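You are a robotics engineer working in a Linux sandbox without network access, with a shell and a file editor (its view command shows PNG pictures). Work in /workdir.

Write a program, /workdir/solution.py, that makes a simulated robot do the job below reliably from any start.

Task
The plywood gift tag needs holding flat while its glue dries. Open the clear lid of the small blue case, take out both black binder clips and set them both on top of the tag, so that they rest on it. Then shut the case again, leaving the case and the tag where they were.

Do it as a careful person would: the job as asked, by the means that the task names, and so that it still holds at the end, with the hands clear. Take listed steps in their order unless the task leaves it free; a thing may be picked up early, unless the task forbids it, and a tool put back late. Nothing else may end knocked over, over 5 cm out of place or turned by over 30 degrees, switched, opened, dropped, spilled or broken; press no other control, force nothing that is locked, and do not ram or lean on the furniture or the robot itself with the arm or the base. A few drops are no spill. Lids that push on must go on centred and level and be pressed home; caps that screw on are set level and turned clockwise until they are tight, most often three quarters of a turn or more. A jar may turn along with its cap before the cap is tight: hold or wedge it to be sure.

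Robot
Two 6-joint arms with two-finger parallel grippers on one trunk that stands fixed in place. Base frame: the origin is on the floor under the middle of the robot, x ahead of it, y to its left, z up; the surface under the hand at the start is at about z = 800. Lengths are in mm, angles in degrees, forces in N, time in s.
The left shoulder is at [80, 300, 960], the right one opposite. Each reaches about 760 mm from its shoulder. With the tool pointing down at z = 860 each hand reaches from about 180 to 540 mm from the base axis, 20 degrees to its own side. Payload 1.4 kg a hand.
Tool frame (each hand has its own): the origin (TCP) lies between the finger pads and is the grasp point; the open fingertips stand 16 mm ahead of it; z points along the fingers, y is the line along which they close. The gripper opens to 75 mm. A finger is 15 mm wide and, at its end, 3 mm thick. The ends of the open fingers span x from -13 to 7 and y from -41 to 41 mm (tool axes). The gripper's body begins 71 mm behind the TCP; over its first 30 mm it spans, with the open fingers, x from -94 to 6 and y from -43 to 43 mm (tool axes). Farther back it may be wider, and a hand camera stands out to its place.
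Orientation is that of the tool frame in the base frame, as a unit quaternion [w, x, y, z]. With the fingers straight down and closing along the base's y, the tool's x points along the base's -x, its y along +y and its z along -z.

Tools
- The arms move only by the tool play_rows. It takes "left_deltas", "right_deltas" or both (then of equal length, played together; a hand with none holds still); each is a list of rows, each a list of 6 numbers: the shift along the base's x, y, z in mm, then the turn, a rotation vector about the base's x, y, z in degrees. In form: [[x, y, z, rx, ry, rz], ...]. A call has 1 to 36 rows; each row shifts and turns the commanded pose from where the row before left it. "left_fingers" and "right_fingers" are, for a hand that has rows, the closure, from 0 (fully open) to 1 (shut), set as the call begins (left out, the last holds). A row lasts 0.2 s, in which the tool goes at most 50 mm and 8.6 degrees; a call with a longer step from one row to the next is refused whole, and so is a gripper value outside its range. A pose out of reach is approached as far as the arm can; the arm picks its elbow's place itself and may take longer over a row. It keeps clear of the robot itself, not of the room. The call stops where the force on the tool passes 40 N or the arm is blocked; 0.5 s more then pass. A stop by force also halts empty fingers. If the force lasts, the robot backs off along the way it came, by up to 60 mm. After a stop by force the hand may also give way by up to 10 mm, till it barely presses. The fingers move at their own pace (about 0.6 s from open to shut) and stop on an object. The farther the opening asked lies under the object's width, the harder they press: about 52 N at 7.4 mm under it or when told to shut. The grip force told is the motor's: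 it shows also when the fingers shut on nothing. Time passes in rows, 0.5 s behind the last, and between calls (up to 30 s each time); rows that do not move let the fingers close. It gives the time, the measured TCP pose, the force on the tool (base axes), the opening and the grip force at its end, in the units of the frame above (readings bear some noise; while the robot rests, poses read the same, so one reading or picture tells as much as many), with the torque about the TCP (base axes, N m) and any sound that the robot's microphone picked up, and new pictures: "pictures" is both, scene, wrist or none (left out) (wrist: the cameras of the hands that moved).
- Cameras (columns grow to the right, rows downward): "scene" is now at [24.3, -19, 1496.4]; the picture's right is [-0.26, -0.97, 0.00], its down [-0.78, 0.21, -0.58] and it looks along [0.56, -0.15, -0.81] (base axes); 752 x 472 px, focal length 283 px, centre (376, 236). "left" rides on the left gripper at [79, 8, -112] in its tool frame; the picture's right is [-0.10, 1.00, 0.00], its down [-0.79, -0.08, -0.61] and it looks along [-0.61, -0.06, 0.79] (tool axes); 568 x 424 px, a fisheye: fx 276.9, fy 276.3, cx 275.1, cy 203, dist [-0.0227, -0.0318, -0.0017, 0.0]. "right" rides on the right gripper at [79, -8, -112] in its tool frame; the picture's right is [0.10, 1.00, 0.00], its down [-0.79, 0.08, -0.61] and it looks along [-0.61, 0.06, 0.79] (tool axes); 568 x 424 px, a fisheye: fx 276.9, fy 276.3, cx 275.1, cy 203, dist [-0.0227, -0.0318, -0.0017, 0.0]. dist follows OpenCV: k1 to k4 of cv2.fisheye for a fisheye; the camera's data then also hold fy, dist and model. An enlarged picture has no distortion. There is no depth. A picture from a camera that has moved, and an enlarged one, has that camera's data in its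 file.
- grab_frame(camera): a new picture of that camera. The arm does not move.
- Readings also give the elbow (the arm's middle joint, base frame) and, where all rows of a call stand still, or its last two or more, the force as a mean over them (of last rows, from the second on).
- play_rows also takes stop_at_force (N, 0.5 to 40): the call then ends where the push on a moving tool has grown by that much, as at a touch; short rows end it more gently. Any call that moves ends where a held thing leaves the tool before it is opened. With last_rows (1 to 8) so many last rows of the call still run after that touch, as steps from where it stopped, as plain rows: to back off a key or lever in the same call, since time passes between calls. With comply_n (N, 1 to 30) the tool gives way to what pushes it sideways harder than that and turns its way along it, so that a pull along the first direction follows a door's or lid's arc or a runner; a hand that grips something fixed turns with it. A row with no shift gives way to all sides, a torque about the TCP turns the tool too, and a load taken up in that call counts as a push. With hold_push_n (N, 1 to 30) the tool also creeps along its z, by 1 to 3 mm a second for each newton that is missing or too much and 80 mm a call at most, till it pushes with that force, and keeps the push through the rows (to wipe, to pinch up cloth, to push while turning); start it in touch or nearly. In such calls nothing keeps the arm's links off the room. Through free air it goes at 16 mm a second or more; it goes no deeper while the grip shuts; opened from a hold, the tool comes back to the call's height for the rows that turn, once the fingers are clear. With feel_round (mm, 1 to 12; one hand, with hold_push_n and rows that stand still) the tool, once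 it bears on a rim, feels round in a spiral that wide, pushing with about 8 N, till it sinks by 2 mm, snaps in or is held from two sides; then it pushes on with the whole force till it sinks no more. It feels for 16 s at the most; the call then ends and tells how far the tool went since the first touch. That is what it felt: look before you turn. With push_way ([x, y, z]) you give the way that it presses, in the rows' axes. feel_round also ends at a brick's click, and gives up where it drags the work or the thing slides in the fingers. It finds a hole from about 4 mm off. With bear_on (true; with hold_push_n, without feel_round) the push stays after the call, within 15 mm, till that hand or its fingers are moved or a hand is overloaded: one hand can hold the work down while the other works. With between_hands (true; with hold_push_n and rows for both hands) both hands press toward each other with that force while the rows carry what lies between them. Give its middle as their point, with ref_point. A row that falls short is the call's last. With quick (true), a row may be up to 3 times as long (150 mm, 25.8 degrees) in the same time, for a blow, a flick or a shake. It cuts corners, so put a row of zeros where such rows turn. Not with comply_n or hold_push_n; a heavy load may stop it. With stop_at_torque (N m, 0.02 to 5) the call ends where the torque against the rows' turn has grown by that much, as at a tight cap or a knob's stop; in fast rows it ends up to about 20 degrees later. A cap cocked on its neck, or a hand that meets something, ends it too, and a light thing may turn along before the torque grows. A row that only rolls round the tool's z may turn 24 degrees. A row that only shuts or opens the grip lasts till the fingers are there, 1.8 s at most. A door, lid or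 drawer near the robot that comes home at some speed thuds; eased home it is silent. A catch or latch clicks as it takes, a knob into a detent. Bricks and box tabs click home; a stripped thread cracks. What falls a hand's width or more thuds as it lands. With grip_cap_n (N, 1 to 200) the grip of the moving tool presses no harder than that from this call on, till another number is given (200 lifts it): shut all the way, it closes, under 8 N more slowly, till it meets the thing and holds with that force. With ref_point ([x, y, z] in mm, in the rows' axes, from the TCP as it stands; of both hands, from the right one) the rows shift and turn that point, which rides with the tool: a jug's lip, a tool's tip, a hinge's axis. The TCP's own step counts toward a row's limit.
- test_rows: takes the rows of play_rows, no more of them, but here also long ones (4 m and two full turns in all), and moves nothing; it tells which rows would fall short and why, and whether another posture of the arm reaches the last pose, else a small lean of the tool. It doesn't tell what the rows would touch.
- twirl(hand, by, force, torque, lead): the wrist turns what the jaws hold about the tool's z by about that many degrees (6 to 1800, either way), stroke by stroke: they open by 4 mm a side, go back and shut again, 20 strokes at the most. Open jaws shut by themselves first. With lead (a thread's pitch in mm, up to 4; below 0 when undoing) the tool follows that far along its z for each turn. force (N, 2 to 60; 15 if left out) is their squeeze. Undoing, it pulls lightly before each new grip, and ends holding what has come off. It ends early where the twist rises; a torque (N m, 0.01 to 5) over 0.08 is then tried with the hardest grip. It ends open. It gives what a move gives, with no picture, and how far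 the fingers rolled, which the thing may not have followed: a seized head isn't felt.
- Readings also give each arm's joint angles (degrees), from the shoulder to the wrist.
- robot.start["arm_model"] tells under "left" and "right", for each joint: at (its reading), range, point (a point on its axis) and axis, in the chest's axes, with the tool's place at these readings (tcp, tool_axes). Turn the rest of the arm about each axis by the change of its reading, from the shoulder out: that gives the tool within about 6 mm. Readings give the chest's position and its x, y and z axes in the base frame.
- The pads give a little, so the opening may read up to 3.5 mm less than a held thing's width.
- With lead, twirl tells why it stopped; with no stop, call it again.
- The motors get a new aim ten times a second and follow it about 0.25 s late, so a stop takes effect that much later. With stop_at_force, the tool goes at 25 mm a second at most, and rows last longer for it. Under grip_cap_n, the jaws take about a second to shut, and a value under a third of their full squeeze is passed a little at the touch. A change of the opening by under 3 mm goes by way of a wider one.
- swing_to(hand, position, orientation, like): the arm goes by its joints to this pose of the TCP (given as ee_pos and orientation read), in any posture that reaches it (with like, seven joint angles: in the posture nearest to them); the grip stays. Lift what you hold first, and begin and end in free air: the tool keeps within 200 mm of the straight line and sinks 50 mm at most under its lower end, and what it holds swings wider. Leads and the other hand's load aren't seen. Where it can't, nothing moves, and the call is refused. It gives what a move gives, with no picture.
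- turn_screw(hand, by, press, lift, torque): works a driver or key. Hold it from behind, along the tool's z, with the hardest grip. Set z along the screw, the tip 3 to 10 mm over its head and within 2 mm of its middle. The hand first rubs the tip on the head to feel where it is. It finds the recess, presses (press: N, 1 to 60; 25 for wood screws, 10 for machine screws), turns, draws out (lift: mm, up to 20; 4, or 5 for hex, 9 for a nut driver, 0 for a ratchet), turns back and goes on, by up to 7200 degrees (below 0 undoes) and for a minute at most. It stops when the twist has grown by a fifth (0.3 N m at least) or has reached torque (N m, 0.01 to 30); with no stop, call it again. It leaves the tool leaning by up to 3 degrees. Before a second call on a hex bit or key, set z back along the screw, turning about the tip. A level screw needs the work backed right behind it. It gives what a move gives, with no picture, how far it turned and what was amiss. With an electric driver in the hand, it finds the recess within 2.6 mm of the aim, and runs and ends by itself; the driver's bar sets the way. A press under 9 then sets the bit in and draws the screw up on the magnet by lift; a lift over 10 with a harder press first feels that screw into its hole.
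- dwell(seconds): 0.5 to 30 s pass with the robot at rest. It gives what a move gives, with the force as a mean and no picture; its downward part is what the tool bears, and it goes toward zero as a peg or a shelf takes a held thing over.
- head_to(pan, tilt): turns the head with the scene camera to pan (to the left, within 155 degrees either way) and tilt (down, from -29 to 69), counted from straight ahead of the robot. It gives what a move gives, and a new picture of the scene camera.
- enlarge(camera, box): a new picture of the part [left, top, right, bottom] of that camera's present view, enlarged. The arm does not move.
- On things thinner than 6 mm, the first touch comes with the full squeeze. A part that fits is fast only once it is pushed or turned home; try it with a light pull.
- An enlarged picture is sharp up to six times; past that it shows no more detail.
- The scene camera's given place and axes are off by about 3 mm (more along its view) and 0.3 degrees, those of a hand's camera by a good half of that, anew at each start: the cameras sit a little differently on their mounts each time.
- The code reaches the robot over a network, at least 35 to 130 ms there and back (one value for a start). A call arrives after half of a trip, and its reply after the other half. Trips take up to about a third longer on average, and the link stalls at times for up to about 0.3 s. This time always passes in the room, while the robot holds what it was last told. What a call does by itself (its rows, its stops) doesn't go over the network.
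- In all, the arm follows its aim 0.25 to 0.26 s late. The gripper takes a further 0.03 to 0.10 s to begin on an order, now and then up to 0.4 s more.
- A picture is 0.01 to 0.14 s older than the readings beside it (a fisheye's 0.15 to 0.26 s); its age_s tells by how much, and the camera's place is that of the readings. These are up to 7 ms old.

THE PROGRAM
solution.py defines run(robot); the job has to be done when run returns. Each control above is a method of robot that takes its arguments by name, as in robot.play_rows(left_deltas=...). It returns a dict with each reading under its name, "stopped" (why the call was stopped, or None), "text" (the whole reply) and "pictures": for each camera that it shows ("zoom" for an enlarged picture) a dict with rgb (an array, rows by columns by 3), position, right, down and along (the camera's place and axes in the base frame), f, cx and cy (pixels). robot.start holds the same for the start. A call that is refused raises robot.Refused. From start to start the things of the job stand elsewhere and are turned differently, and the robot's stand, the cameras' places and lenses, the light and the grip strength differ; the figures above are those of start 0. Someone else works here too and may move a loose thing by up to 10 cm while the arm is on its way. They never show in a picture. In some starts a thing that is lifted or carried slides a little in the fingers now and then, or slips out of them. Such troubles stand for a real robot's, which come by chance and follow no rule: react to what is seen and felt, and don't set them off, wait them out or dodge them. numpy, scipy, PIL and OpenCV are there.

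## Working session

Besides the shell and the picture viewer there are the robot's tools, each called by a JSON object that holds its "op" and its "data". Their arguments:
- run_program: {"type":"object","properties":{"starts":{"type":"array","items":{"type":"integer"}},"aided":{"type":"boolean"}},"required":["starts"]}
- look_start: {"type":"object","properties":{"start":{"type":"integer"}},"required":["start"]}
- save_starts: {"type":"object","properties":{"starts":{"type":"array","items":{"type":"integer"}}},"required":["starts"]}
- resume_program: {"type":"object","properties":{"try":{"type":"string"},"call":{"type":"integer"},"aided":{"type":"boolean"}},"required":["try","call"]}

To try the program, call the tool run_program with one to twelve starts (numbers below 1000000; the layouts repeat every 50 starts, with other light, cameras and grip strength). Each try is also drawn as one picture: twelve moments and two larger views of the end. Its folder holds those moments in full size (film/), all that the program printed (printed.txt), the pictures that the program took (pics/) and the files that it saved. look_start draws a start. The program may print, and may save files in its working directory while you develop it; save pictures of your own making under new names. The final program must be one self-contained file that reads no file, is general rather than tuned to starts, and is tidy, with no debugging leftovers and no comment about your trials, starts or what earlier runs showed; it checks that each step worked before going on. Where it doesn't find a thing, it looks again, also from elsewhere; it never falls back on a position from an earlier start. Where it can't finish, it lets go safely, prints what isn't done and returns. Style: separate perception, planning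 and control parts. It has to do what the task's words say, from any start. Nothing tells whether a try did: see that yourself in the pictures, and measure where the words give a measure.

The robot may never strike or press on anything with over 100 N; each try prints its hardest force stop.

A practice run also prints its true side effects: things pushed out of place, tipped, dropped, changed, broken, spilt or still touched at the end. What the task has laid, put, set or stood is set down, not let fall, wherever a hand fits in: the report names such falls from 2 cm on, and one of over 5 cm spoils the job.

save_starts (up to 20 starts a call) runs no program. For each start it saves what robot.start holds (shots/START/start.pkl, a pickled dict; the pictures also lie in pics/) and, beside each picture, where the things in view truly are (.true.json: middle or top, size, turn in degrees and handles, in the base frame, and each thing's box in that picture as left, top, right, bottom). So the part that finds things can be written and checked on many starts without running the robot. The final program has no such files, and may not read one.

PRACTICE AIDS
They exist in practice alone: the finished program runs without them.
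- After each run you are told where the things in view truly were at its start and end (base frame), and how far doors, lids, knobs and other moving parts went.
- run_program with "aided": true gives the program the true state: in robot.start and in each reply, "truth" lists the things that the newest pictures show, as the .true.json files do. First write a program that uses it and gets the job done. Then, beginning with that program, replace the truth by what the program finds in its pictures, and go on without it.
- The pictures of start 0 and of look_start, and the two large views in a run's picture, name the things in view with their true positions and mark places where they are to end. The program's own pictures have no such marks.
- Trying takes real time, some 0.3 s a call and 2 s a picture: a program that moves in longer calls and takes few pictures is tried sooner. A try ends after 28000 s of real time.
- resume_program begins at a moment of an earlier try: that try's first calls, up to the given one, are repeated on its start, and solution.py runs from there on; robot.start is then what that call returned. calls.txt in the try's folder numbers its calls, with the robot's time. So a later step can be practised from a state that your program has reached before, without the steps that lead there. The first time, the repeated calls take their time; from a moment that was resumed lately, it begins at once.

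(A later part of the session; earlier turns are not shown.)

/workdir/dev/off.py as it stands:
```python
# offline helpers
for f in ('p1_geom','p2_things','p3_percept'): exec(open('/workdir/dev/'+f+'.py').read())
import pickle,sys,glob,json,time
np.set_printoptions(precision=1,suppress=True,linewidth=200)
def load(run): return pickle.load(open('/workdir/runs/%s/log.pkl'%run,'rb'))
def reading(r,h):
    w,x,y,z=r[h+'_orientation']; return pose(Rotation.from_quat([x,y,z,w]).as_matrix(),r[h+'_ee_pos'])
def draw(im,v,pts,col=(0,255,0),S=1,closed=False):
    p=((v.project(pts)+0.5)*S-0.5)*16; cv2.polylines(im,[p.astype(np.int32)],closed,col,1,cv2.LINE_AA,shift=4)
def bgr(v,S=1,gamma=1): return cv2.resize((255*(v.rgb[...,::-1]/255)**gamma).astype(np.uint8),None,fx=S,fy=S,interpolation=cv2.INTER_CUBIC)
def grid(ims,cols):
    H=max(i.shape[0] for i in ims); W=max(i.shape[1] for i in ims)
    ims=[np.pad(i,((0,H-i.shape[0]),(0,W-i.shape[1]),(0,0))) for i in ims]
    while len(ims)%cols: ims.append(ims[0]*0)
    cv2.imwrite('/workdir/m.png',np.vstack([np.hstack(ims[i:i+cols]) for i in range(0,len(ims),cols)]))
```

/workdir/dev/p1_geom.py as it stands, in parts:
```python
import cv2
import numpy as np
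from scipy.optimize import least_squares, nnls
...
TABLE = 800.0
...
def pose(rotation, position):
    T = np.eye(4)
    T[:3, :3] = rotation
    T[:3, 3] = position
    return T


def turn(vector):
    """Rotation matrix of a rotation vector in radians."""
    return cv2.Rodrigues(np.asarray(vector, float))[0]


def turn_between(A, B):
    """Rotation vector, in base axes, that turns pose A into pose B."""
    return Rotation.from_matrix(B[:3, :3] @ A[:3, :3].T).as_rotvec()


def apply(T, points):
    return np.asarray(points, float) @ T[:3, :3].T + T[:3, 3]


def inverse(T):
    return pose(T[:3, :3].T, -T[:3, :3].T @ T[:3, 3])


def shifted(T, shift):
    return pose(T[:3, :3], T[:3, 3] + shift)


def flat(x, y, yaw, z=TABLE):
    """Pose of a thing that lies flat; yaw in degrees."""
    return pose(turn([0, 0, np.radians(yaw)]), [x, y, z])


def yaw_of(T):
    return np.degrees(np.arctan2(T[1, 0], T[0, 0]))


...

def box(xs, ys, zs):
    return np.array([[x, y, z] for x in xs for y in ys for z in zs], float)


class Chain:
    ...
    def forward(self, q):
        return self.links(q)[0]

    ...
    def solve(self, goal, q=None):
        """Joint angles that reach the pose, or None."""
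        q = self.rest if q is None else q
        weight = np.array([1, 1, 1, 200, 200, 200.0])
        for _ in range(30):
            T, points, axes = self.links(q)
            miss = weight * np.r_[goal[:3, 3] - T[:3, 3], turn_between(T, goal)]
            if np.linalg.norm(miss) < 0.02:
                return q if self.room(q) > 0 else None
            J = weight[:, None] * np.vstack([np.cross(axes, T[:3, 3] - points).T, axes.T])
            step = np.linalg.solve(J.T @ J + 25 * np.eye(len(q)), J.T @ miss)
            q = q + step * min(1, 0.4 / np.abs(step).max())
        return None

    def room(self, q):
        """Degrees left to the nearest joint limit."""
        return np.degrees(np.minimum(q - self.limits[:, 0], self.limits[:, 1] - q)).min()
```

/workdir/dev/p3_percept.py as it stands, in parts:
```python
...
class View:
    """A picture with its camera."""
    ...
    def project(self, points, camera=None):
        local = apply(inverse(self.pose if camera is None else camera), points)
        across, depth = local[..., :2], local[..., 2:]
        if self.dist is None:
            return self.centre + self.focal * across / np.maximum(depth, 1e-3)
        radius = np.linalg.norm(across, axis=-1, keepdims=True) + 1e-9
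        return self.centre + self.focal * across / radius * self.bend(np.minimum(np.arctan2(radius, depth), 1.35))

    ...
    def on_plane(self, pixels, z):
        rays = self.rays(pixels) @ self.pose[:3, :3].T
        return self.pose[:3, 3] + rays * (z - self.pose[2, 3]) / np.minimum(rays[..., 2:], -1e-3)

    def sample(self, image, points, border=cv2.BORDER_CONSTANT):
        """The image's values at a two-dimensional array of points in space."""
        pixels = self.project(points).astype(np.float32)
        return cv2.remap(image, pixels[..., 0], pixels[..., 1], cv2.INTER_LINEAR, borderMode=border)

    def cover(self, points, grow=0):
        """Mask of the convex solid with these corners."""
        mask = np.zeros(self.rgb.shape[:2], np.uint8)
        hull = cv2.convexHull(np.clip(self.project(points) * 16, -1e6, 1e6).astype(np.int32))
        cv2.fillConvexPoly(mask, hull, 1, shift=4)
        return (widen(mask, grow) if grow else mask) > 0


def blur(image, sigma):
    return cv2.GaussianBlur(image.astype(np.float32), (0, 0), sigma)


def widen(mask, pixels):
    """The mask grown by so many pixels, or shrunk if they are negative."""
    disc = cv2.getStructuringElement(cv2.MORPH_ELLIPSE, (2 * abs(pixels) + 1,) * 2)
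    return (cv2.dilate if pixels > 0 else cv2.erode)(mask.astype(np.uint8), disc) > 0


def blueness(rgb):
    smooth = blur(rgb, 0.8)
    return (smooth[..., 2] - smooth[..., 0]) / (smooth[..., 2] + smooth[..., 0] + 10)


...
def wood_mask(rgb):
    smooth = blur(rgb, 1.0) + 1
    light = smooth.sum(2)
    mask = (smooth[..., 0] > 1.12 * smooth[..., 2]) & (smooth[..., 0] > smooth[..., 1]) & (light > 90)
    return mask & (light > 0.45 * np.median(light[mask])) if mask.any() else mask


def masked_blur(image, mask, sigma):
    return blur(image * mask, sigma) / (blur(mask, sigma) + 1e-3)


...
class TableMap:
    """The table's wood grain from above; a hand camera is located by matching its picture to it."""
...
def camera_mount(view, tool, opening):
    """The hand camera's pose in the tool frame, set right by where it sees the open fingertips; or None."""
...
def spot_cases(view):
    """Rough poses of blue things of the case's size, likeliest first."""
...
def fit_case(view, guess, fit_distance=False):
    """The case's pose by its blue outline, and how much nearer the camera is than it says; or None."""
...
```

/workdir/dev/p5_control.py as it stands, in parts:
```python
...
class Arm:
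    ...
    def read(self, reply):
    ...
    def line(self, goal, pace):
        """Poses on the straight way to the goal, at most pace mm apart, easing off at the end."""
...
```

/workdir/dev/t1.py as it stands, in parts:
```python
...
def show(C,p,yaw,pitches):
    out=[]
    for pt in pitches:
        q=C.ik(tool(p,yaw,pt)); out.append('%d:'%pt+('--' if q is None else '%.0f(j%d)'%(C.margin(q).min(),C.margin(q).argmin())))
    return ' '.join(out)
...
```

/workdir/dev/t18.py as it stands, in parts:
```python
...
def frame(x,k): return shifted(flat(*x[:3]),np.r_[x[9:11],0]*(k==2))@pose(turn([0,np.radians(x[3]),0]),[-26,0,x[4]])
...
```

View /workdir/m.png

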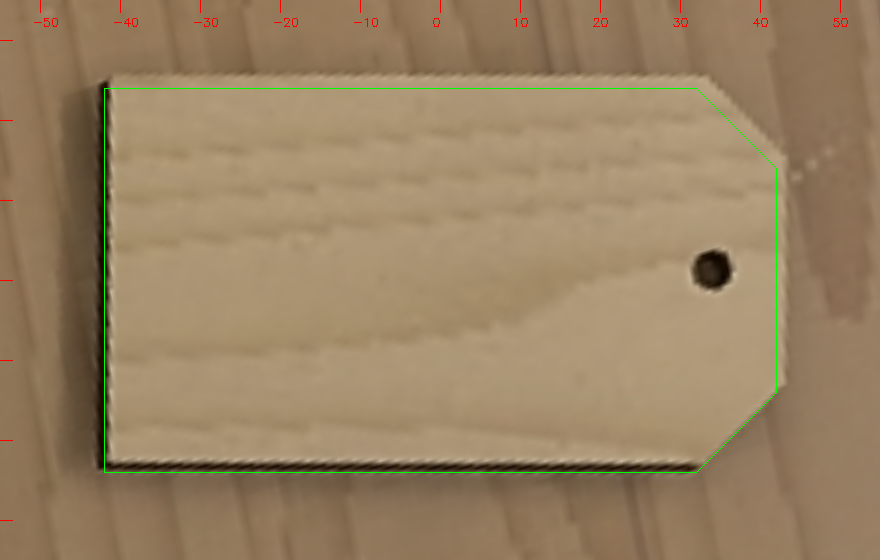

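```bash
cd /workdir/dev; cat > p2_things.py <<'EOF'
# ---------------------------------------------------------------- the things' shapes
# Each thing's frame has its origin under its middle, on what it stands on.

UP = (0, 0, 1)


class Wireframe:
    """Points along a thing's edges, from lines of corners, each with the normal of the face it borders."""

    def __init__(self, lines, spacing):
        rows = []
        for corners, normal in lines:
            corners = np.array(corners, float)
            for a, b in zip(corners, corners[1:]):
                length = np.linalg.norm(b - a)
                count = max(1, round(length / spacing))
                rows += [(a + (b - a) * (k + 0.5) / count, (b - a) / length, normal) for k in range(count)]
        self.points, self.directions, self.normals = np.array(rows).transpose(1, 0, 2)


def prism(corners, height):
    """Edge lines of an upright prism over corners given anticlockwise."""
    sides = list(zip(corners, corners[1:] + corners[:1]))
    return [([(*a, height), (*b, height)], UP) for a, b in sides] + [
        ([(*a, height), (*a, 0), (*b, 0), (*b, height)], (b[1] - a[1], a[0] - b[0], 0)) for a, b in sides]


def rectangle(x, y):
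    return [(-x, -y), (x, -y), (x, y), (-x, y)]


# The case: x runs from the tab toward the hinge.
CASE_X, CASE_Y, CASE_Z, CASE_WALL = 45.0, 60.0, 30.0, 2.2
CASE_BODY = box((-CASE_X, CASE_X), (-CASE_Y, CASE_Y), (0, CASE_Z))
CASE_MOUTH = box((CASE_WALL - CASE_X, CASE_X - CASE_WALL), (CASE_WALL - CASE_Y, CASE_Y - CASE_WALL), (CASE_Z,))
CASE_EDGES = Wireframe(prism(rectangle(CASE_X, CASE_Y), CASE_Z)
                       + prism(rectangle(CASE_X - CASE_WALL, CASE_Y - CASE_WALL), CASE_Z)[:4], 4)
HINGE = np.array([46.0, 0.0, 31.0])
HINGE_BAR = np.array([HINGE + [2.5 * np.cos(a), y, 2.5 * np.sin(a)]
                      for a in np.arange(0, 6.28, 0.785) for y in (-50, 50)])
LID_LENGTH, TAB_END, TAB_WIDTH = 91.0, 99.2, 32.0

# A clip: x runs from its spine toward the wire handles; it lies on the spine's edge and the handles' tip.
CLIP_WIDTH = 32.0
SPINE_TOP, SPINE_FOOT, PLATE_END, JAW = (-25.1, 16.3), (-26.9, 0.7), (-9.8, 14.6), (-5.7, 6.5)
HANDLE = [(-5.7, 12, 7), (-1, 5.5, 6.3), (21, 6, 3.8), (24.3, 3, 3.5)]


def clip_line(*corners):
    return [(x, side * CLIP_WIDTH / 2, z) for (x, z), side in corners]


CLIP_EDGES = Wireframe(
    [(clip_line((SPINE_TOP, 1), (PLATE_END, 1), (PLATE_END, -1), (SPINE_TOP, -1), (SPINE_TOP, 1)), UP),
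     (clip_line((SPINE_TOP, 1), (SPINE_FOOT, 1), (SPINE_FOOT, -1), (SPINE_TOP, -1)), (-1, 0, 0.1)),
     (clip_line((JAW, 1), (JAW, -1)), (0.9, 0, 0.4)),
     (HANDLE + [(x, -y, z) for x, y, z in HANDLE[::-1]], UP)]
    + [(clip_line((SPINE_TOP, s), (JAW, s), (SPINE_FOOT, s)), (0, s, 0)) for s in (1, -1)], 2)
CLIP_PLATE = np.array([-17.5, 0, 15.5])

# The tag: x runs toward the end with the hole.
TAG_Z = 3.0
TAG_CORNERS = [(-42, -24), (32, -24), (42, -14), (42, 14), (32, 24), (-42, 24)]
TAG_EDGES = Wireframe([(line, normal) for line, normal in prism(TAG_CORNERS, TAG_Z)[:6]]
                      + [(line[1:3], normal) for line, normal in prism(TAG_CORNERS, TAG_Z)[6:]]
                      + [([(33 + 2.5 * np.cos(a), 2.5 * np.sin(a), TAG_Z) for a in np.linspace(0, 6.28, 9)], UP)], 3)


def lid_point(case, angle, radius, across=0.0):
    """The point of the lid at that distance from the hinge."""
    angle = np.radians(angle)
    return apply(case, HINGE + [-radius * np.cos(angle), across, radius * np.sin(angle)])


def off_tag(points):
    """How far points, given in the tag's frame, lie outside its outline; negative inside."""
    x, y = points[..., 0], np.abs(points[..., 1])
    return np.max([np.abs(x) - 42, y - 24, (x + y - 56) / np.sqrt(2)], 0)


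def in_case(case, point):
    return np.all(np.abs(apply(inverse(case), point)[:2]) < (CASE_X, CASE_Y))


EOF
cat > p4_find.py <<'EOF'
# ---------------------------------------------------------------- perception: fitting things by their edges


class Edges:
    """The edges in a view, for telling how well a thing's wireframe lies on them."""

    def __init__(self, view, near, hidden=None):
        self.view = view
        self.scale = np.linalg.norm(np.subtract(*view.project([near, near + view.pose[:3, 0]])))
        light = np.log(blur(view.rgb, 0.8) + 20)
        gy, gx = np.gradient(light, axis=(0, 1))
        xx, yy, xy = (gx * gx).mean(2), (gy * gy).mean(2), (gx * gy).mean(2)
        seen = np.ones(xx.shape) if hidden is None else ~hidden
        field = np.dstack([yy - xx, -2 * xy]) / (xx + yy + 0.03 ** 2)[..., None]
        field = np.dstack([field * seen[..., None], seen])
        self.coarse, self.fine = blur(field, 1.1 * self.scale), blur(field, 0.3 * self.scale)

    def agreement(self, points, directions, weights, field):
        """For each row of points, how well edges run through them in these directions: 1 at best."""
        run = self.view.project(points + directions) - self.view.project(points)
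        angle = 2 * np.arctan2(run[..., 1], run[..., 0])
        values = self.view.sample(field, points)
        along = values[..., 0] * np.cos(angle) + values[..., 1] * np.sin(angle)
        return (along * weights).sum(1) / np.maximum((values[..., 2] * weights).sum(1), 0.4 * weights.sum(1))

    def scores(self, frame, places, field):
        """The agreement of a wireframe at places, given as rows of x, y, z, yaw."""
        result = []
        for part in np.array_split(places, 1 + len(places) // 2000):
            R = Rotation.from_euler("z", part[:, 3:], degrees=True).as_matrix().transpose(0, 2, 1)
            points = frame.points @ R + part[:, None, :3]
            facing = ((self.view.pose[:3, 3] - points) * (frame.normals @ R)).sum(2) > 0
            result.append(self.agreement(points, frame.directions @ R, facing, field))
        return np.concatenate(result)

    def polish(self, frame, place):
        """The best pose close to a place, and its score."""
        degree = np.degrees(1 / np.linalg.norm(frame.points[:, :2], axis=1).max())
        for step, field in ((0.8, self.coarse), (0.5, self.fine), (0.2, self.fine)):
            offsets = step * np.arange(-2, 3)
            places = place + lattice(offsets, offsets, [0], degree * offsets)
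            scores = self.scores(frame, places, field)
            place = places[scores.argmax()]
        return flat(*place[[0, 1, 3, 2]]), scores.max()

    def fit(self, frame, guess, reach=8, turns=(-6, -3, 0, 3, 6)):
        """The best pose within reach of a guess, and its score."""
        offsets = np.arange(-reach, reach + 0.1, 1.5)
        places = np.r_[guess[:3, 3], yaw_of(guess)] + lattice(offsets, offsets, [0], turns)
        return self.polish(frame, places[self.scores(frame, places, self.coarse).argmax()])


# ---------------------------------------------------------------- perception: lid, tag and clips


def lid_angle(edges, case):
    """The lid's angle, by where its blue tab is seen, and the score of that."""
    angles = np.arange(0, 122, 0.5)
    ends = [(r, side * TAB_WIDTH / 2) for r in np.linspace(LID_LENGTH + 1, TAB_END - 1, 5) for side in (1, -1)]
    sides = [(r, y) for r in (LID_LENGTH, TAB_END) for y in np.linspace(-14, 14, 8)]
    inside = [((LID_LENGTH + TAB_END) / 2, y) for y in np.linspace(-13, 13, 8)]

    def swept(spots, out=0, across=0):
        return np.array([[lid_point(case, angle, r + out, y + across) for r, y in spots] for angle in angles])

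    scores = 0
    for spots, step in ((ends, {"out": 1}), (sides, {"across": 1})):
        points = swept(spots)
        scores = scores + edges.agreement(points, swept(spots, **step) - points, np.ones(points.shape[:2]), edges.fine)
    scores = scores / 2 * (edges.view.sample(blueness(edges.view.rgb), swept(inside)) > 0).mean(1)
    return angles[scores.argmax()], scores.max()


def spot_tag(view, low, high):
    """The tag's rough pose within a stretch of table, by its yellower hue, and how much of it shows."""
    step, half = 2.0, np.arange(-56, 57, 2.0)
    cells = np.stack(np.meshgrid(*[np.arange(a - 56, b + 57, step) for a, b in zip(low, high)], [TABLE + TAG_Z],
                                 indexing="ij"), -1)[:, :, 0]
    wood = widen(wood_mask(view.rgb), -1)
    hue = masked_blur(np.log(view.rgb + 5) @ [-0.68, 1, -0.32], wood, 1.5)
    seen = view.sample(wood.astype(np.float32), cells) > 0.9
    hue = view.sample(hue, cells)
    around = masked_blur(hue, seen, 30)
    around = masked_blur(hue, seen & (hue < around + 0.012), 25)
    evidence = (np.clip((hue - around) / 0.032, 0, 1) * 2 - 1) * seen
    best = (0, None)
    for yaw in range(0, 360, 5):
        off = off_tag(apply(flat(0, 0, -yaw), box(half, half, [0]))).reshape(len(half), -1)
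        shape = (off < 0).astype(np.float32)
        scores = cv2.matchTemplate(evidence.astype(np.float32), shape, cv2.TM_CCORR)
        scores -= cv2.matchTemplate(np.maximum(evidence, 0).astype(np.float32),
                                    ((off > 2) & (off < 8)).astype(np.float32), cv2.TM_CCORR)
        i, j = np.unravel_index(scores.argmax(), scores.shape)
        if scores[i, j] / shape.sum() > best[0]:
            best = (scores[i, j] / shape.sum(), flat(low[0] + step * i, low[1] + step * j, yaw))
    return best[::-1]


def fit_tag(edges, guess):
    """The tag's pose, whichever way round it lies, and its score."""
    return max([edges.fit(TAG_EDGES, guess @ flat(0, 0, yaw, 0), 4.5) for yaw in (0, 180)], key=lambda fit: fit[1])


def find_clips(edges, low, high, support):
    """Poses and scores of the two likeliest clips in a stretch of table; support gives the height to lie on."""
    cells = box(np.arange(low[0], high[0], 2.0), np.arange(low[1], high[1], 2.0), [0])
    cells[:, 2] = support(cells)
    blue = blueness(edges.view.rgb)
    grey = widen(np.abs(blue - 0.25 * np.median(blue[wood_mask(edges.view.rgb)])) < 0.11, -round(2 * edges.scale))
    cells = cells[edges.view.sample(grey.astype(np.float32), cells[None] + [0, 0, CLIP_PLATE[2]])[0] > 0.5]
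    if not len(cells):
        return []
    places = np.vstack([np.c_[cells - apply(flat(0, 0, yaw, 0), CLIP_PLATE * [1, 1, 0]), np.full(len(cells), yaw)]
                        for yaw in range(0, 360, 8)])
    scores, plates, found = edges.scores(CLIP_EDGES, places, edges.coarse), np.tile(cells[:, :2], (45, 1)), []
    for _ in range(4):
        near = np.linalg.norm(plates - plates[scores.argmax()], axis=1) < 15
        rivals = np.argsort(-np.where(near, scores, -1))[:6]
        found.append(max([edges.polish(CLIP_EDGES, places[k]) for k in rivals], key=lambda fit: fit[1]))
        scores[near] = -1
    return sorted(found, key=lambda fit: -fit[1])


EOF
python3 - <<'EOF'
s=open('p1_geom.py').read()
s=s.replace('''def box(xs, ys, zs):
    return np.array([[x, y, z] for x in xs for y in ys for z in zs], float)
''','''def lattice(*values):
    """All combinations of the values, one a row."""
    return np.stack(np.meshgrid(*values, indexing="ij"), -1).reshape(-1, len(values)).astype(float)
''')
open('p1_geom.py','w').write(s)
import re
for f in ('p2_things.py','p3_percept.py','p4_find.py','e0.py'):
    s=open(f).read(); s=re.sub(r'(?<![A-Za-z_])box\(','lattice(',s); open(f,'w').write(s)
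s=open('off.py').read().replace("'p3_percept')","'p3_percept','p4_find')")
s+='''
def wire(im,v,fr,T,col=(0,255,0),S=1):
    P=apply(T,fr.points); vis=((v.pose[:3,3]-P)*(fr.normals@T[:3,:3].T)).sum(1)>0
    for p in v.project(P[vis]): cv2.circle(im,tuple((((p+.5)*S-.5)*16).astype(int)),10,col,-1,cv2.LINE_AA,4)
'''
open('off.py','w').write(s)
EOF
cat > t20.py <<'EOF'
exec(open('off.py').read())
ims=[]
for run,adv in (('011_start0',3.3),('011_start1',5.9),('008_start1',9.6)):
    L=load(run); Z=[i for i,l in enumerate(L) if l[0]=='enlarge' and l[1]['camera']=='scene']
    v=View(L[Z[0]][2]['pictures']['zoom'],adv); c=fit_case(v,spot_cases(View(L[1][2]['pictures']['scene']))[0])[0]
    for i in Z:
        v=View(L[i][2]['pictures']['zoom'],adv); im=bgr(v); t=time.time()
        cor=v.on_plane([(0,0),(752,0),(0,472),(752,472)],800); mid=cor.mean(0); E=Edges(v,mid)
        tg,sh=spot_tag(v,cor.min(0)[:2],cor.max(0)[:2]); msg='tag %.2f'%sh
        if sh>.2: tg,s=fit_tag(E,tg); msg+=' %.2f %s %.1f'%(s,tg[:2,3],yaw_of(tg)); wire(im,v,TAG_EDGES,tg)
        if np.abs(v.project(c[:3,3])-[376,236]).max()<200:
            r=fit_case(v,c if i<Z[-1] or run!='008_start1' else shifted(c,[68,0,0])); c2,s=E.fit(CASE_EDGES,r[0]); msg+=' | case %.2f %s'%(s,c2[:2,3]-r[0][:2,3]); wire(im,v,CASE_EDGES,c2,(0,255,255))
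            msg+=' lid %.1f %.2f'%lid_angle(E,c2); cc=c2
        else: cc=c
        sup=lambda P: 800+2*(np.abs(apply(inverse(cc),P)[:,:2])<(45,60)).all(1)
        cl=find_clips(E,np.maximum(cor.min(0)[:2],mid[:2]-100),np.minimum(cor.max(0)[:2],mid[:2]+100),sup)
        for T,s in cl:
            msg+=' | %.2f'%s
            if s>.3: msg+=' %s %.0f'%(T[:2,3],yaw_of(T)); wire(im,v,CLIP_EDGES,T,(0,0,255))
        print(run,i,'%.1f'%E.scale,msg,'t%.1f'%(time.time()-t))
        if run=='011_start0' and i in(Z[0],Z[1],Z[5],Z[6],Z[7],Z[8]): ims.append(im)
grid(ims,3)
EOF
python3 t20.py
```

```text
011_start0 6 3.4 tag 0.00 | case 0.68 [0.2 0. ] lid 55.0 0.80 | 0.61 [438.  123.2] 4 | 0.57 [438.2  73. ] 4 | 0.50 [436.5  72.7] 4 | 0.50 [436.5  72.7] 4 t0.7
011_start0 7 1.9 tag 0.85 0.83 [ 445.6 -178.8] 11.2 t0.2
011_start0 8 1.9 tag 0.14 | case 0.73 [0.3 0. ] lid 55.0 0.88 | 0.65 [437.7 123.2] 5 | 0.56 [436.1 123.1] 4 | 0.56 [436.1 123.1] 4 | 0.56 [436.1 123.1] 4 t0.6
011_start0 9 1.9 tag 0.49 0.78 [ 445.9 -178.3] 9.6 | 0.33 [ 553.5 -216.4] 93 | 0.33 [ 554.1 -266.5] 92 | 0.32 [ 553.9 -164.8] 92 | 0.30 [ 553.4 -190.4] 93 t11.2
011_start0 10 1.9 tag 0.00 | 0.35 [680.9 188.9] 178 | 0.29 | 0.27 | 0.22 t1.0
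011_start0 34 1.9 tag 0.00 | case 0.78 [0. 0.] lid 55.0 0.90 | 0.69 [438.6 122.7] 6 | 0.67 [439.1  72.7] 5 | 0.56 [438.7  70.9] 1 | 0.28 t0.7
011_start0 75 4.0 tag 0.00 | 0.60 [392.3 -28. ] -60 | 0.20 | 0.11 | 0.08 t0.4
011_start0 76 1.9 tag 0.00 | case 0.80 [0. 0.] lid 55.0 0.92 | 0.67 [438.4 122.6] 6 | 0.26 | 0.23 | 0.19 t0.6
011_start0 91 1.9 tag 0.00 | case 0.80 [0. 0.] lid 55.0 0.91 | 0.68 [438.5 122.6] 6 | 0.27 | 0.22 | 0.17 t0.6
011_start0 108 1.9 tag 0.00 | case 0.76 [0.2 0. ] lid 55.0 0.88 | 0.66 [439.5 121.6] 6 | 0.27 | 0.26 | 0.22 t0.6
011_start1 6 3.6 tag 0.00 | case 0.61 [0.  0.2] lid 50.0 0.81 | 0.58 [535.1  80.3] 6 | 0.56 [534.9 130.4] 5 | 0.11 | 0.10 t0.7
011_start1 7 1.9 tag 0.93 0.84 [ 458.5 -152.7] 101.3 t0.2
011_start1 8 1.9 tag 0.25 0.09 [327.4 178.5] -134.0 | 0.28 | 0.27 | 0.26 | 0.26 t3.2
011_start1 9 1.9 tag 0.77 0.82 [ 458.4 -152.6] 101.2 | 0.33 [ 648.8 -283.7] 91 | 0.31 [ 649.  -258.8] 90 | 0.28 | 0.24 t4.4
011_start1 10 1.9 tag 0.00 | case 0.73 [0.4 0. ] lid 49.5 0.87 | 0.64 [534.8 130.4] 5 | 0.22 | 0.20 | 0.12 t0.7
011_start1 36 1.9 tag 0.00 | case 0.74 [-0.2 -0.2] lid 50.0 0.89 | 0.54 [540.5  76.9] 4 | 0.22 | 0.17 | 0.12 t0.6
011_start1 81 4.1 tag 0.00 | 0.59 [488.3 -19.5] -61 | 0.14 | 0.10 | 0.10 t0.4
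011_start1 82 1.9 tag 0.00 | case 0.73 [0. 0.] lid 50.0 0.85 | 0.21 | 0.21 | 0.21 | 0.15 t0.5
011_start1 97 1.9 tag 0.00 | case 0.74 [0. 0.] lid 50.0 0.84 | 0.20 | 0.19 | 0.19 | 0.17 t0.6
011_start1 114 1.9 tag 0.00 | case 0.70 [ 0.  -0.2] lid 49.5 0.85 | 0.15 | 0.14 | 0.14 | 0.14 t0.5
008_start1 4 3.5 tag 0.00 | case 0.66 [0. 0.] lid 50.0 0.82 | 0.58 [534.9  80.1] 6 | 0.56 [534.7 130.4] 6 | 0.48 [533.5  79.4] 4 | 0.48 [533.5  79.4] 4 t0.7
008_start1 5 1.9 tag 0.94 0.85 [ 458.5 -151.9] 101.6 | 0.28 | 0.26 | 0.22 | 0.10 t0.6
008_start1 6 1.9 tag 0.26 0.10 [329.  175.5] -137.5 | 0.29 | 0.27 | 0.27 | 0.27 t3.5
008_start1 7 1.9 tag 0.75 0.84 [ 458.6 -152. ] 101.3 | 0.33 [ 648.8 -287.9] 89 | 0.32 [ 648.5 -257.5] 90 | 0.30 [ 648.5 -207.9] 90 | 0.25 t4.9
008_start1 8 2.0 tag 0.00 | case 0.74 [0.4 0. ] lid 49.5 0.90 | 0.61 [534.6 130. ] 5 | 0.41 [534.2  82.6] 12 | 0.33 [524.5 128.7] 6 | 0.08 t0.6
008_start1 74 1.8 tag 0.00 | case 0.78 [0. 0.] lid 46.5 0.91 | 0.51 [600.8  76.7] 5 | 0.49 [600.5 127. ] 7 | 0.42 [634.4  19.6] -89 | 0.34 [571.2  60.9] 180 t0.8
```

```bash
cd /workdir/dev; cat > t21.py <<'EOF'
exec(open('off.py').read())
ims=[]
for run,i in (('011_start1',36),('011_start1',82),('011_start0',34),('008_start1',74)):
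    v=View(load(run)[i][2]['pictures']['zoom']); b=blueness(v.rgb); print(np.median(b[wood_mask(v.rgb)]))
    sl=np.s_[200:460,230:560]
    ims.append(np.vstack([bgr(v)[sl],cv2.applyColorMap(np.clip(128+b[sl]*400,0,255).astype(np.uint8),cv2.COLORMAP_JET)]))
grid(ims,4)
EOF
python3 t21.py
```

```text
-0.24894947
-0.24763888
-0.2356854
-0.25581104
```

View /workdir/m.png

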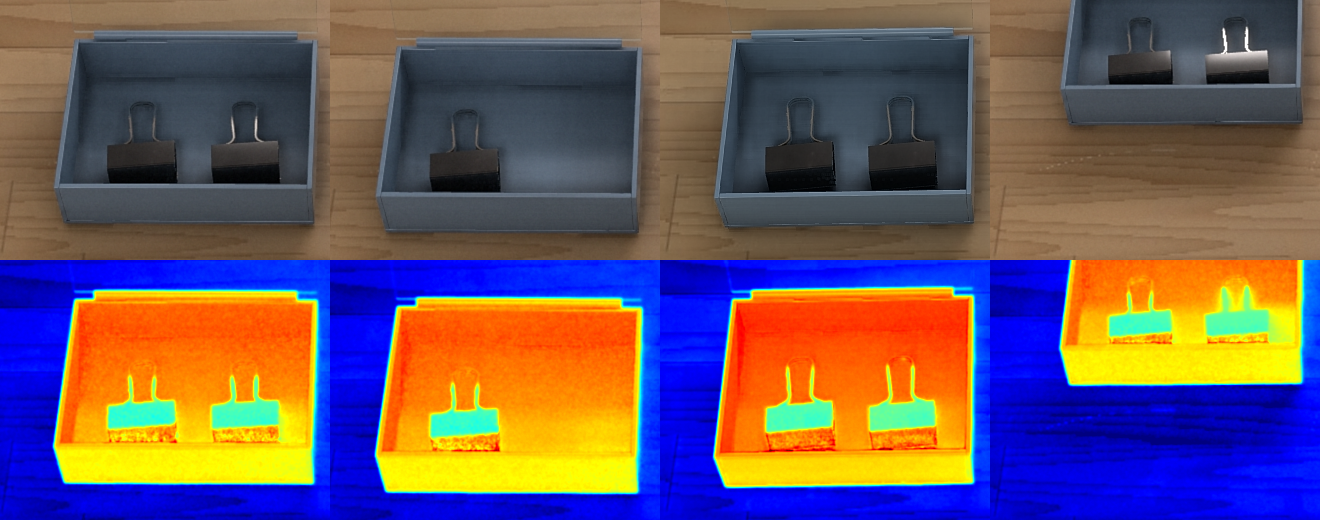

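```bash
cd /workdir/dev; python3 - <<'EOF'
s=open('p1_geom.py').read()
s=s.replace("import cv2\n","from dataclasses import dataclass, replace\n\nimport cv2\n",1)
s=s.rstrip('\n')+'''


class TrueChain:
    """Where the tool truly is at given joint readings: an offset in each joint, and a shift of the whole."""

    def __init__(self, chain):
        self.chain = chain
        self.sightings, self.fault, self.leftover = [], np.zeros(9), (np.eye(3), np.zeros(3))

    def modelled(self, joints, fault):
        return shifted(self.chain.forward(joints + fault[:6]), fault[6:])

    def pose_at(self, joints):
        T = self.modelled(joints, self.fault)
        return pose(self.leftover[0] @ T[:3, :3], T[:3, 3] + self.leftover[1])

    def joints_for(self, goal, near=None, room=2):
        """The joint readings at which the tool stands at the goal, with room degrees to spare; or None."""
        T = pose(self.leftover[0].T @ goal[:3, :3], goal[:3, 3] - self.leftover[1] - self.fault[6:])
        joints = self.chain.solve(T, (self.chain.rest if near is None else near) + self.fault[:6])
        return None if joints is None or self.chain.room(joints - self.fault[:6]) < room else joints - self.fault[:6]

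    def learn(self, joints, seen):
        """Takes in where the tool was seen to stand at these readings."""
        self.sightings.append((joints, seen))

        def misses(fault):
            pairs = [(self.modelled(q, fault), T) for q, T in self.sightings[-12:]]
            return np.r_[np.ravel([np.r_[T[:3, 3] - M[:3, 3], 200 * turn_between(M, T)] for M, T in pairs]),
                         fault[:6] / np.radians([0.7, 0.7, 1, 3, 3, 3]), fault[6:] / 15]

        self.fault = least_squares(misses, self.fault, loss="soft_l1", x_scale=[0.01] * 6 + [3] * 3).x
        model = self.modelled(joints, self.fault)
        self.leftover = (turn(turn_between(model, seen)), seen[:3, 3] - model[:3, 3])


'''
s=s.replace("return q if self.room(q) > 0 else None","return q")
open('p1_geom.py','w').write(s)

s=open('p2_things.py').read()
s=s.replace('''CLIP_PLATE = np.array([-17.5, 0, 15.5])
''','''CLIP_PLATE = np.array([-17.5, 0, 15.5])
CLIP_UNDERSIDE = np.vstack([lattice(np.linspace(-27, -6, 5), np.linspace(-16, 16, 7), [0]),
                            lattice(np.linspace(-1, 25, 6), (-6, 6), [0])])
''')
s=s.replace('''def lid_point(''','''# The hand, in the tool frame.
FULL_OPENING = 75.0
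TIP = (0, 0, 16)
HOUSING = np.vstack([lattice(np.linspace(-94, 6, 8), np.linspace(-43, 43, 7), (-71, -101)),
                     lattice(np.linspace(61, 97, 4), np.linspace(-26, 26, 5), (-94, -130))])


def finger(opening, side):
    """Points on both faces of a finger."""
    return np.array([(x, side * (opening / 2 + y), TIP[2] - back)
                     for back in (0, 4, 8, 13, 18, 24, 30, 38, 48, 60, 75)
                     for x in np.linspace(-5.5 - 1.07 * back, 6, 3 + min(back, 30) // 4)
                     for y in (0, np.interp(back, (0, 27, 75), (2.6, 7, 24)))])


def hand_points(opening):
    return np.vstack([finger(opening, 1), finger(opening, -1), HOUSING])


@dataclass
class Scene:
    """The poses of the things, and the lid's angle."""

    case: np.ndarray
    lid: float
    tag: np.ndarray
    clips: list


def lid_point(''')
s=s.replace('''def in_case(case, point):
    return np.all(np.abs(apply(inverse(case), point)[:2]) < (CASE_X, CASE_Y))
''','''def in_case(case, points):
    return (np.abs(apply(inverse(case), points)[..., :2]) < (CASE_X, CASE_Y)).all(-1)


def ground(case, tag, points):
    """The height of what a thing at these points would lie on."""
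    return TABLE + 2.0 * in_case(case, points) + TAG_Z * (off_tag(apply(inverse(tag), points)) < 0)
''')
open('p2_things.py','w').write(s)

s=open('p4_find.py').read()
a=s.index('def lid_angle'); b=s.index('def spot_tag')
s=s[:a]+'''def lid_angle(edges, case):
    """The lid's angle, by where its blue tab is seen."""
    view, angles = edges.view, np.arange(50, 123, 0.5)
    middle, half = (LID_LENGTH + TAB_END) / 2, TAB_WIDTH / 2
    across = np.r_[np.linspace(3 - half, half - 3, 8), half + np.arange(4, 12, 2), -half - np.arange(4, 12, 2)]
    blue = view.sample(blueness(view.rgb), np.array([[lid_point(case, a, middle, y) for y in across] for a in angles]))
    inside = np.sort(blue[:, :8])[:, 1]
    contrast = (inside - np.maximum(blue[:, 8:12].mean(1), blue[:, 12:].mean(1))) * (inside > 0)
    if contrast.max() > 0.12:
        peak = (contrast > 0.5 * contrast.max()) & (np.abs(angles - angles[contrast.argmax()]) < 7)
        return angles[peak].mean()
    if edges.fit(TAB_EDGES, case, 0, [0])[1] > 0.4:
        return 0.0
    # The tab neither stands out nor lies on the case: it is seen end on, against the hinge.
    x, _, z = apply(inverse(case), view.pose[:3, 3]) - HINGE
    return np.degrees(np.arctan2(z, -x)) + 2


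'''+s[b:]
s=s.replace('''def find_clips(edges, low, high, support):
    """Poses and scores of the two likeliest clips in a stretch of table; support gives the height to lie on."""
    cells = lattice(np.arange(low[0], high[0], 2.0), np.arange(low[1], high[1], 2.0), [0])
    cells[:, 2] = support(cells)
''','''def find_clips(edges, low, high, case, tag):
    """Poses and scores of the likeliest clips in a stretch of table, sought around small grey patches."""
    cells = lattice(np.arange(low[0], high[0], 2.0), np.arange(low[1], high[1], 2.0), [TABLE])
    cells[:, 2] = ground(case, tag, cells)
''')
s=s.replace('''    grey = widen(np.abs(blue - 0.25 * np.median(blue[wood_mask(edges.view.rgb)])) < 0.11, -round(2 * edges.scale))
    cells = cells[edges.view.sample(grey.astype(np.float32), cells[None] + [0, 0, CLIP_PLATE[2]])[0] > 0.5]
''','''    grey = np.abs(blue - 0.25 * np.median(blue[wood_mask(edges.view.rgb)])) < 0.11
    grey = widen(grey, -round(2 * edges.scale)) & ~widen(widen(grey, -round(22 * edges.scale)), round(24 * edges.scale))
    cells = cells[edges.view.sample(grey.astype(np.float32), cells[:, None] + [0, 0, CLIP_PLATE[2]])[:, 0] > 0.5]
''')
a=s.index('    scores, plates, found =')
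s=s[:a]+'''    scores, plates, found = edges.scores(CLIP_EDGES, places, edges.coarse), np.tile(cells[:, :2], (45, 1)), []
    for _ in range(4):
        near = np.linalg.norm(plates - plates[scores.argmax()], axis=1) < 16
        rivals = np.argsort(-np.where(near, scores, -1))[:6]
        clip, score = max([edges.polish(CLIP_EDGES, places[k]) for k in rivals], key=lambda fit: fit[1])
        if all(np.linalg.norm(apply(clip, CLIP_PLATE) - apply(other, CLIP_PLATE)) > 15 for other, _ in found):
            found.append((clip, score))
        scores[near] = -1
    return sorted(found, key=lambda fit: -fit[1])


class Eyes:
    """Takes the pictures and tells what they show."""

    HEADS = ((0, 56), (-18, 50), (18, 62))
    LOW, HIGH = np.array([270.0, -360.0]), np.array([690.0, 300.0])
    TAG_SCORE, CLIP_SCORE, CASE_SCORE = 0.45, 0.44, 0.35

    def __init__(self, robot):
        self.robot, self.advance, self.mounts = robot, 0.0, {}
        self.picture = self.table = self.view = None

    def zoom(self, points):
        scene = View(self.picture, self.advance)
        pixels = np.clip(scene.project(points), 0, scene.rgb.shape[1::-1])
        box = [int(value) for value in (*pixels.min(0), *pixels.max(0))]
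        return View(self.robot.enlarge(camera="scene", box=box)["pictures"]["zoom"], self.advance)

    def calibrate(self, hand, tool, opening):
        """Finds how a hand's camera sits, by its view of the open fingertips."""
        view = View(self.robot.enlarge(camera=hand, box=[175, 125, 380, 215])["pictures"]["zoom"])
        mount = camera_mount(view, tool, opening)
        self.mounts[hand] = inverse(tool) @ View(self.robot.start["pictures"][hand]).pose if mount is None else mount
        if mount is not None:
            self.mounts[hand] = mount @ inverse(view.pose) @ View(self.robot.start["pictures"][hand]).pose

    def survey(self, attempt):
        """Turns the head, sets the picture's scale by the case, and maps the table."""
        pan, tilt = self.HEADS[attempt % len(self.HEADS)]
        self.picture = self.robot.head_to(pan=pan, tilt=tilt)["pictures"]["scene"]
        self.advance = 0.0
        for guess in spot_cases(View(self.picture))[:2]:
            fit = fit_case(self.zoom(apply(guess, lattice((-70, 70), (-90, 90), (0, 32)))), guess, True)
            if fit:
                self.advance = float(np.clip(fit[1], -15, 15))
                break
        self.table = TableMap([self.zoom(lattice(xs, ys, [TABLE]))
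                               for xs in ((270, 490), (480, 700)) for ys in ((-380, -10), (-10, 350))])

    def examine(self, case, tag, others):
        """The scene by one enlarged picture around where things are thought to be; or None."""
        points = np.vstack([apply(case, lattice((-70, 105), (-80, 80), [0])),
                            apply(case, lattice((10, 100), (-30, 30), [135]))]
                           + [thing[:3, 3] + lattice((-65, 65), (-65, 65), [0]) for thing in [tag, *others]])
        view = self.view = self.zoom(points)
        fit = fit_case(view, case)
        if not fit:
            return None
        edges, case = Edges(view, case[:3, 3]), fit[0]
        guess, _ = spot_tag(view, tag[:2, 3] - 30, tag[:2, 3] + 30)
        tag, score = (None, 0) if guess is None else fit_tag(edges, guess)
        if score < self.TAG_SCORE:
            return None
        clips = find_clips(edges, points.min(0), points.max(0), case, tag)
        return Scene(case, lid_angle(edges, case), tag, [clip for clip, score in clips if score > self.CLIP_SCORE][:2])

    def look(self, last=None, others=()):
        """The scene: sought first where things were last seen, then all over the table. None if it is not found."""
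        scene = last and self.examine(last.case, last.tag, [*last.clips, *others])
        if scene and len(scene.clips) == 2:
            return scene
        view = self.zoom(lattice(*zip(self.LOW, self.HIGH), [TABLE]))
        cases, (tag, _) = spot_cases(view), spot_tag(view, self.LOW, self.HIGH)
        if not cases or tag is None:
            return scene
        clips = find_clips(Edges(view, cases[0][:3, 3]), self.LOW, self.HIGH, cases[0], tag)
        return self.examine(cases[0], tag, [clip for clip, score in clips[:2] if score > 0.3]) or scene

    def locate(self, hand, guess, picture=None):
        """A hand's view from its true place, and the tool's true pose or None if the table does not tell it."""
        view = View(picture or self.robot.grab_frame(camera=hand)["pictures"][hand])
        camera, agreeing = self.table.locate(view, guess @ self.mounts[hand])
        view.pose = camera if agreeing > 40 else guess @ self.mounts[hand]
        return view, camera @ inverse(self.mounts[hand]) if agreeing > 40 else None

    def past_fingers(self, hand, view, opening, near, held=None):
        """The edges in a hand's view, less what its fingers and a held clip hide."""
        tool = view.pose @ inverse(self.mounts[hand])
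        solids = [apply(tool, finger(opening, side)) for side in (1, -1)]
        if held is not None:
            solids.append(apply(tool @ held, np.vstack([CLIP_EDGES.points, CLIP_UNDERSIDE])))
        return Edges(view, near, np.any([view.cover(solid, 5) for solid in solids], 0))


'''
open('p4_find.py','w').write(s)
s=open('p2_things.py').read()
s=s.replace('''LID_LENGTH, TAB_END, TAB_WIDTH = 91.0, 99.2, 32.0
''','''LID_LENGTH, TAB_END, TAB_WIDTH = 91.0, 99.2, 32.0
TAB_EDGES = Wireframe([([(-45, 16, 32), (-53.2, 16, 32), (-53.2, -16, 32), (-45, -16, 32)], UP)], 1)
''')
open('p2_things.py','w').write(s)
EOF
python3 - <<'EOF'
import pickle,numpy as np
L=pickle.load(open('/workdir/runs/011_start0/log.pkl','rb'))
for k in (L[0][2]['pictures']['left'],L[2][2]['pictures']['zoom']): print({a:(np.round(b,3) if a!='model' else b) for a,b in k.items() if a!='rgb'})
EOF
```

```text
{'position': array([318.3, 307.5, 997.3]), 'right': array([0.106, 0.994, 0.011]), 'down': array([ 0.783, -0.09 ,  0.615]), 'along': array([ 0.612, -0.057, -0.788]), 'f': np.float64(276.9), 'cx': np.float64(275.1), 'cy': np.float64(203.0), 'fy': np.float64(276.3), 'dist': array([-0.023, -0.032, -0.002,  0.   ]), 'model': 'fisheye', 'age_s': np.float64(0.231)}
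{'position': array([318.3, 307.3, 997.3]), 'right': array([0.107, 0.994, 0.011]), 'down': array([ 0.783, -0.091,  0.615]), 'along': array([ 0.613, -0.057, -0.788]), 'f': np.float64(705.4), 'cx': np.float64(276.5), 'cy': np.float64(376.2), 'age_s': np.float64(0.238)}
```

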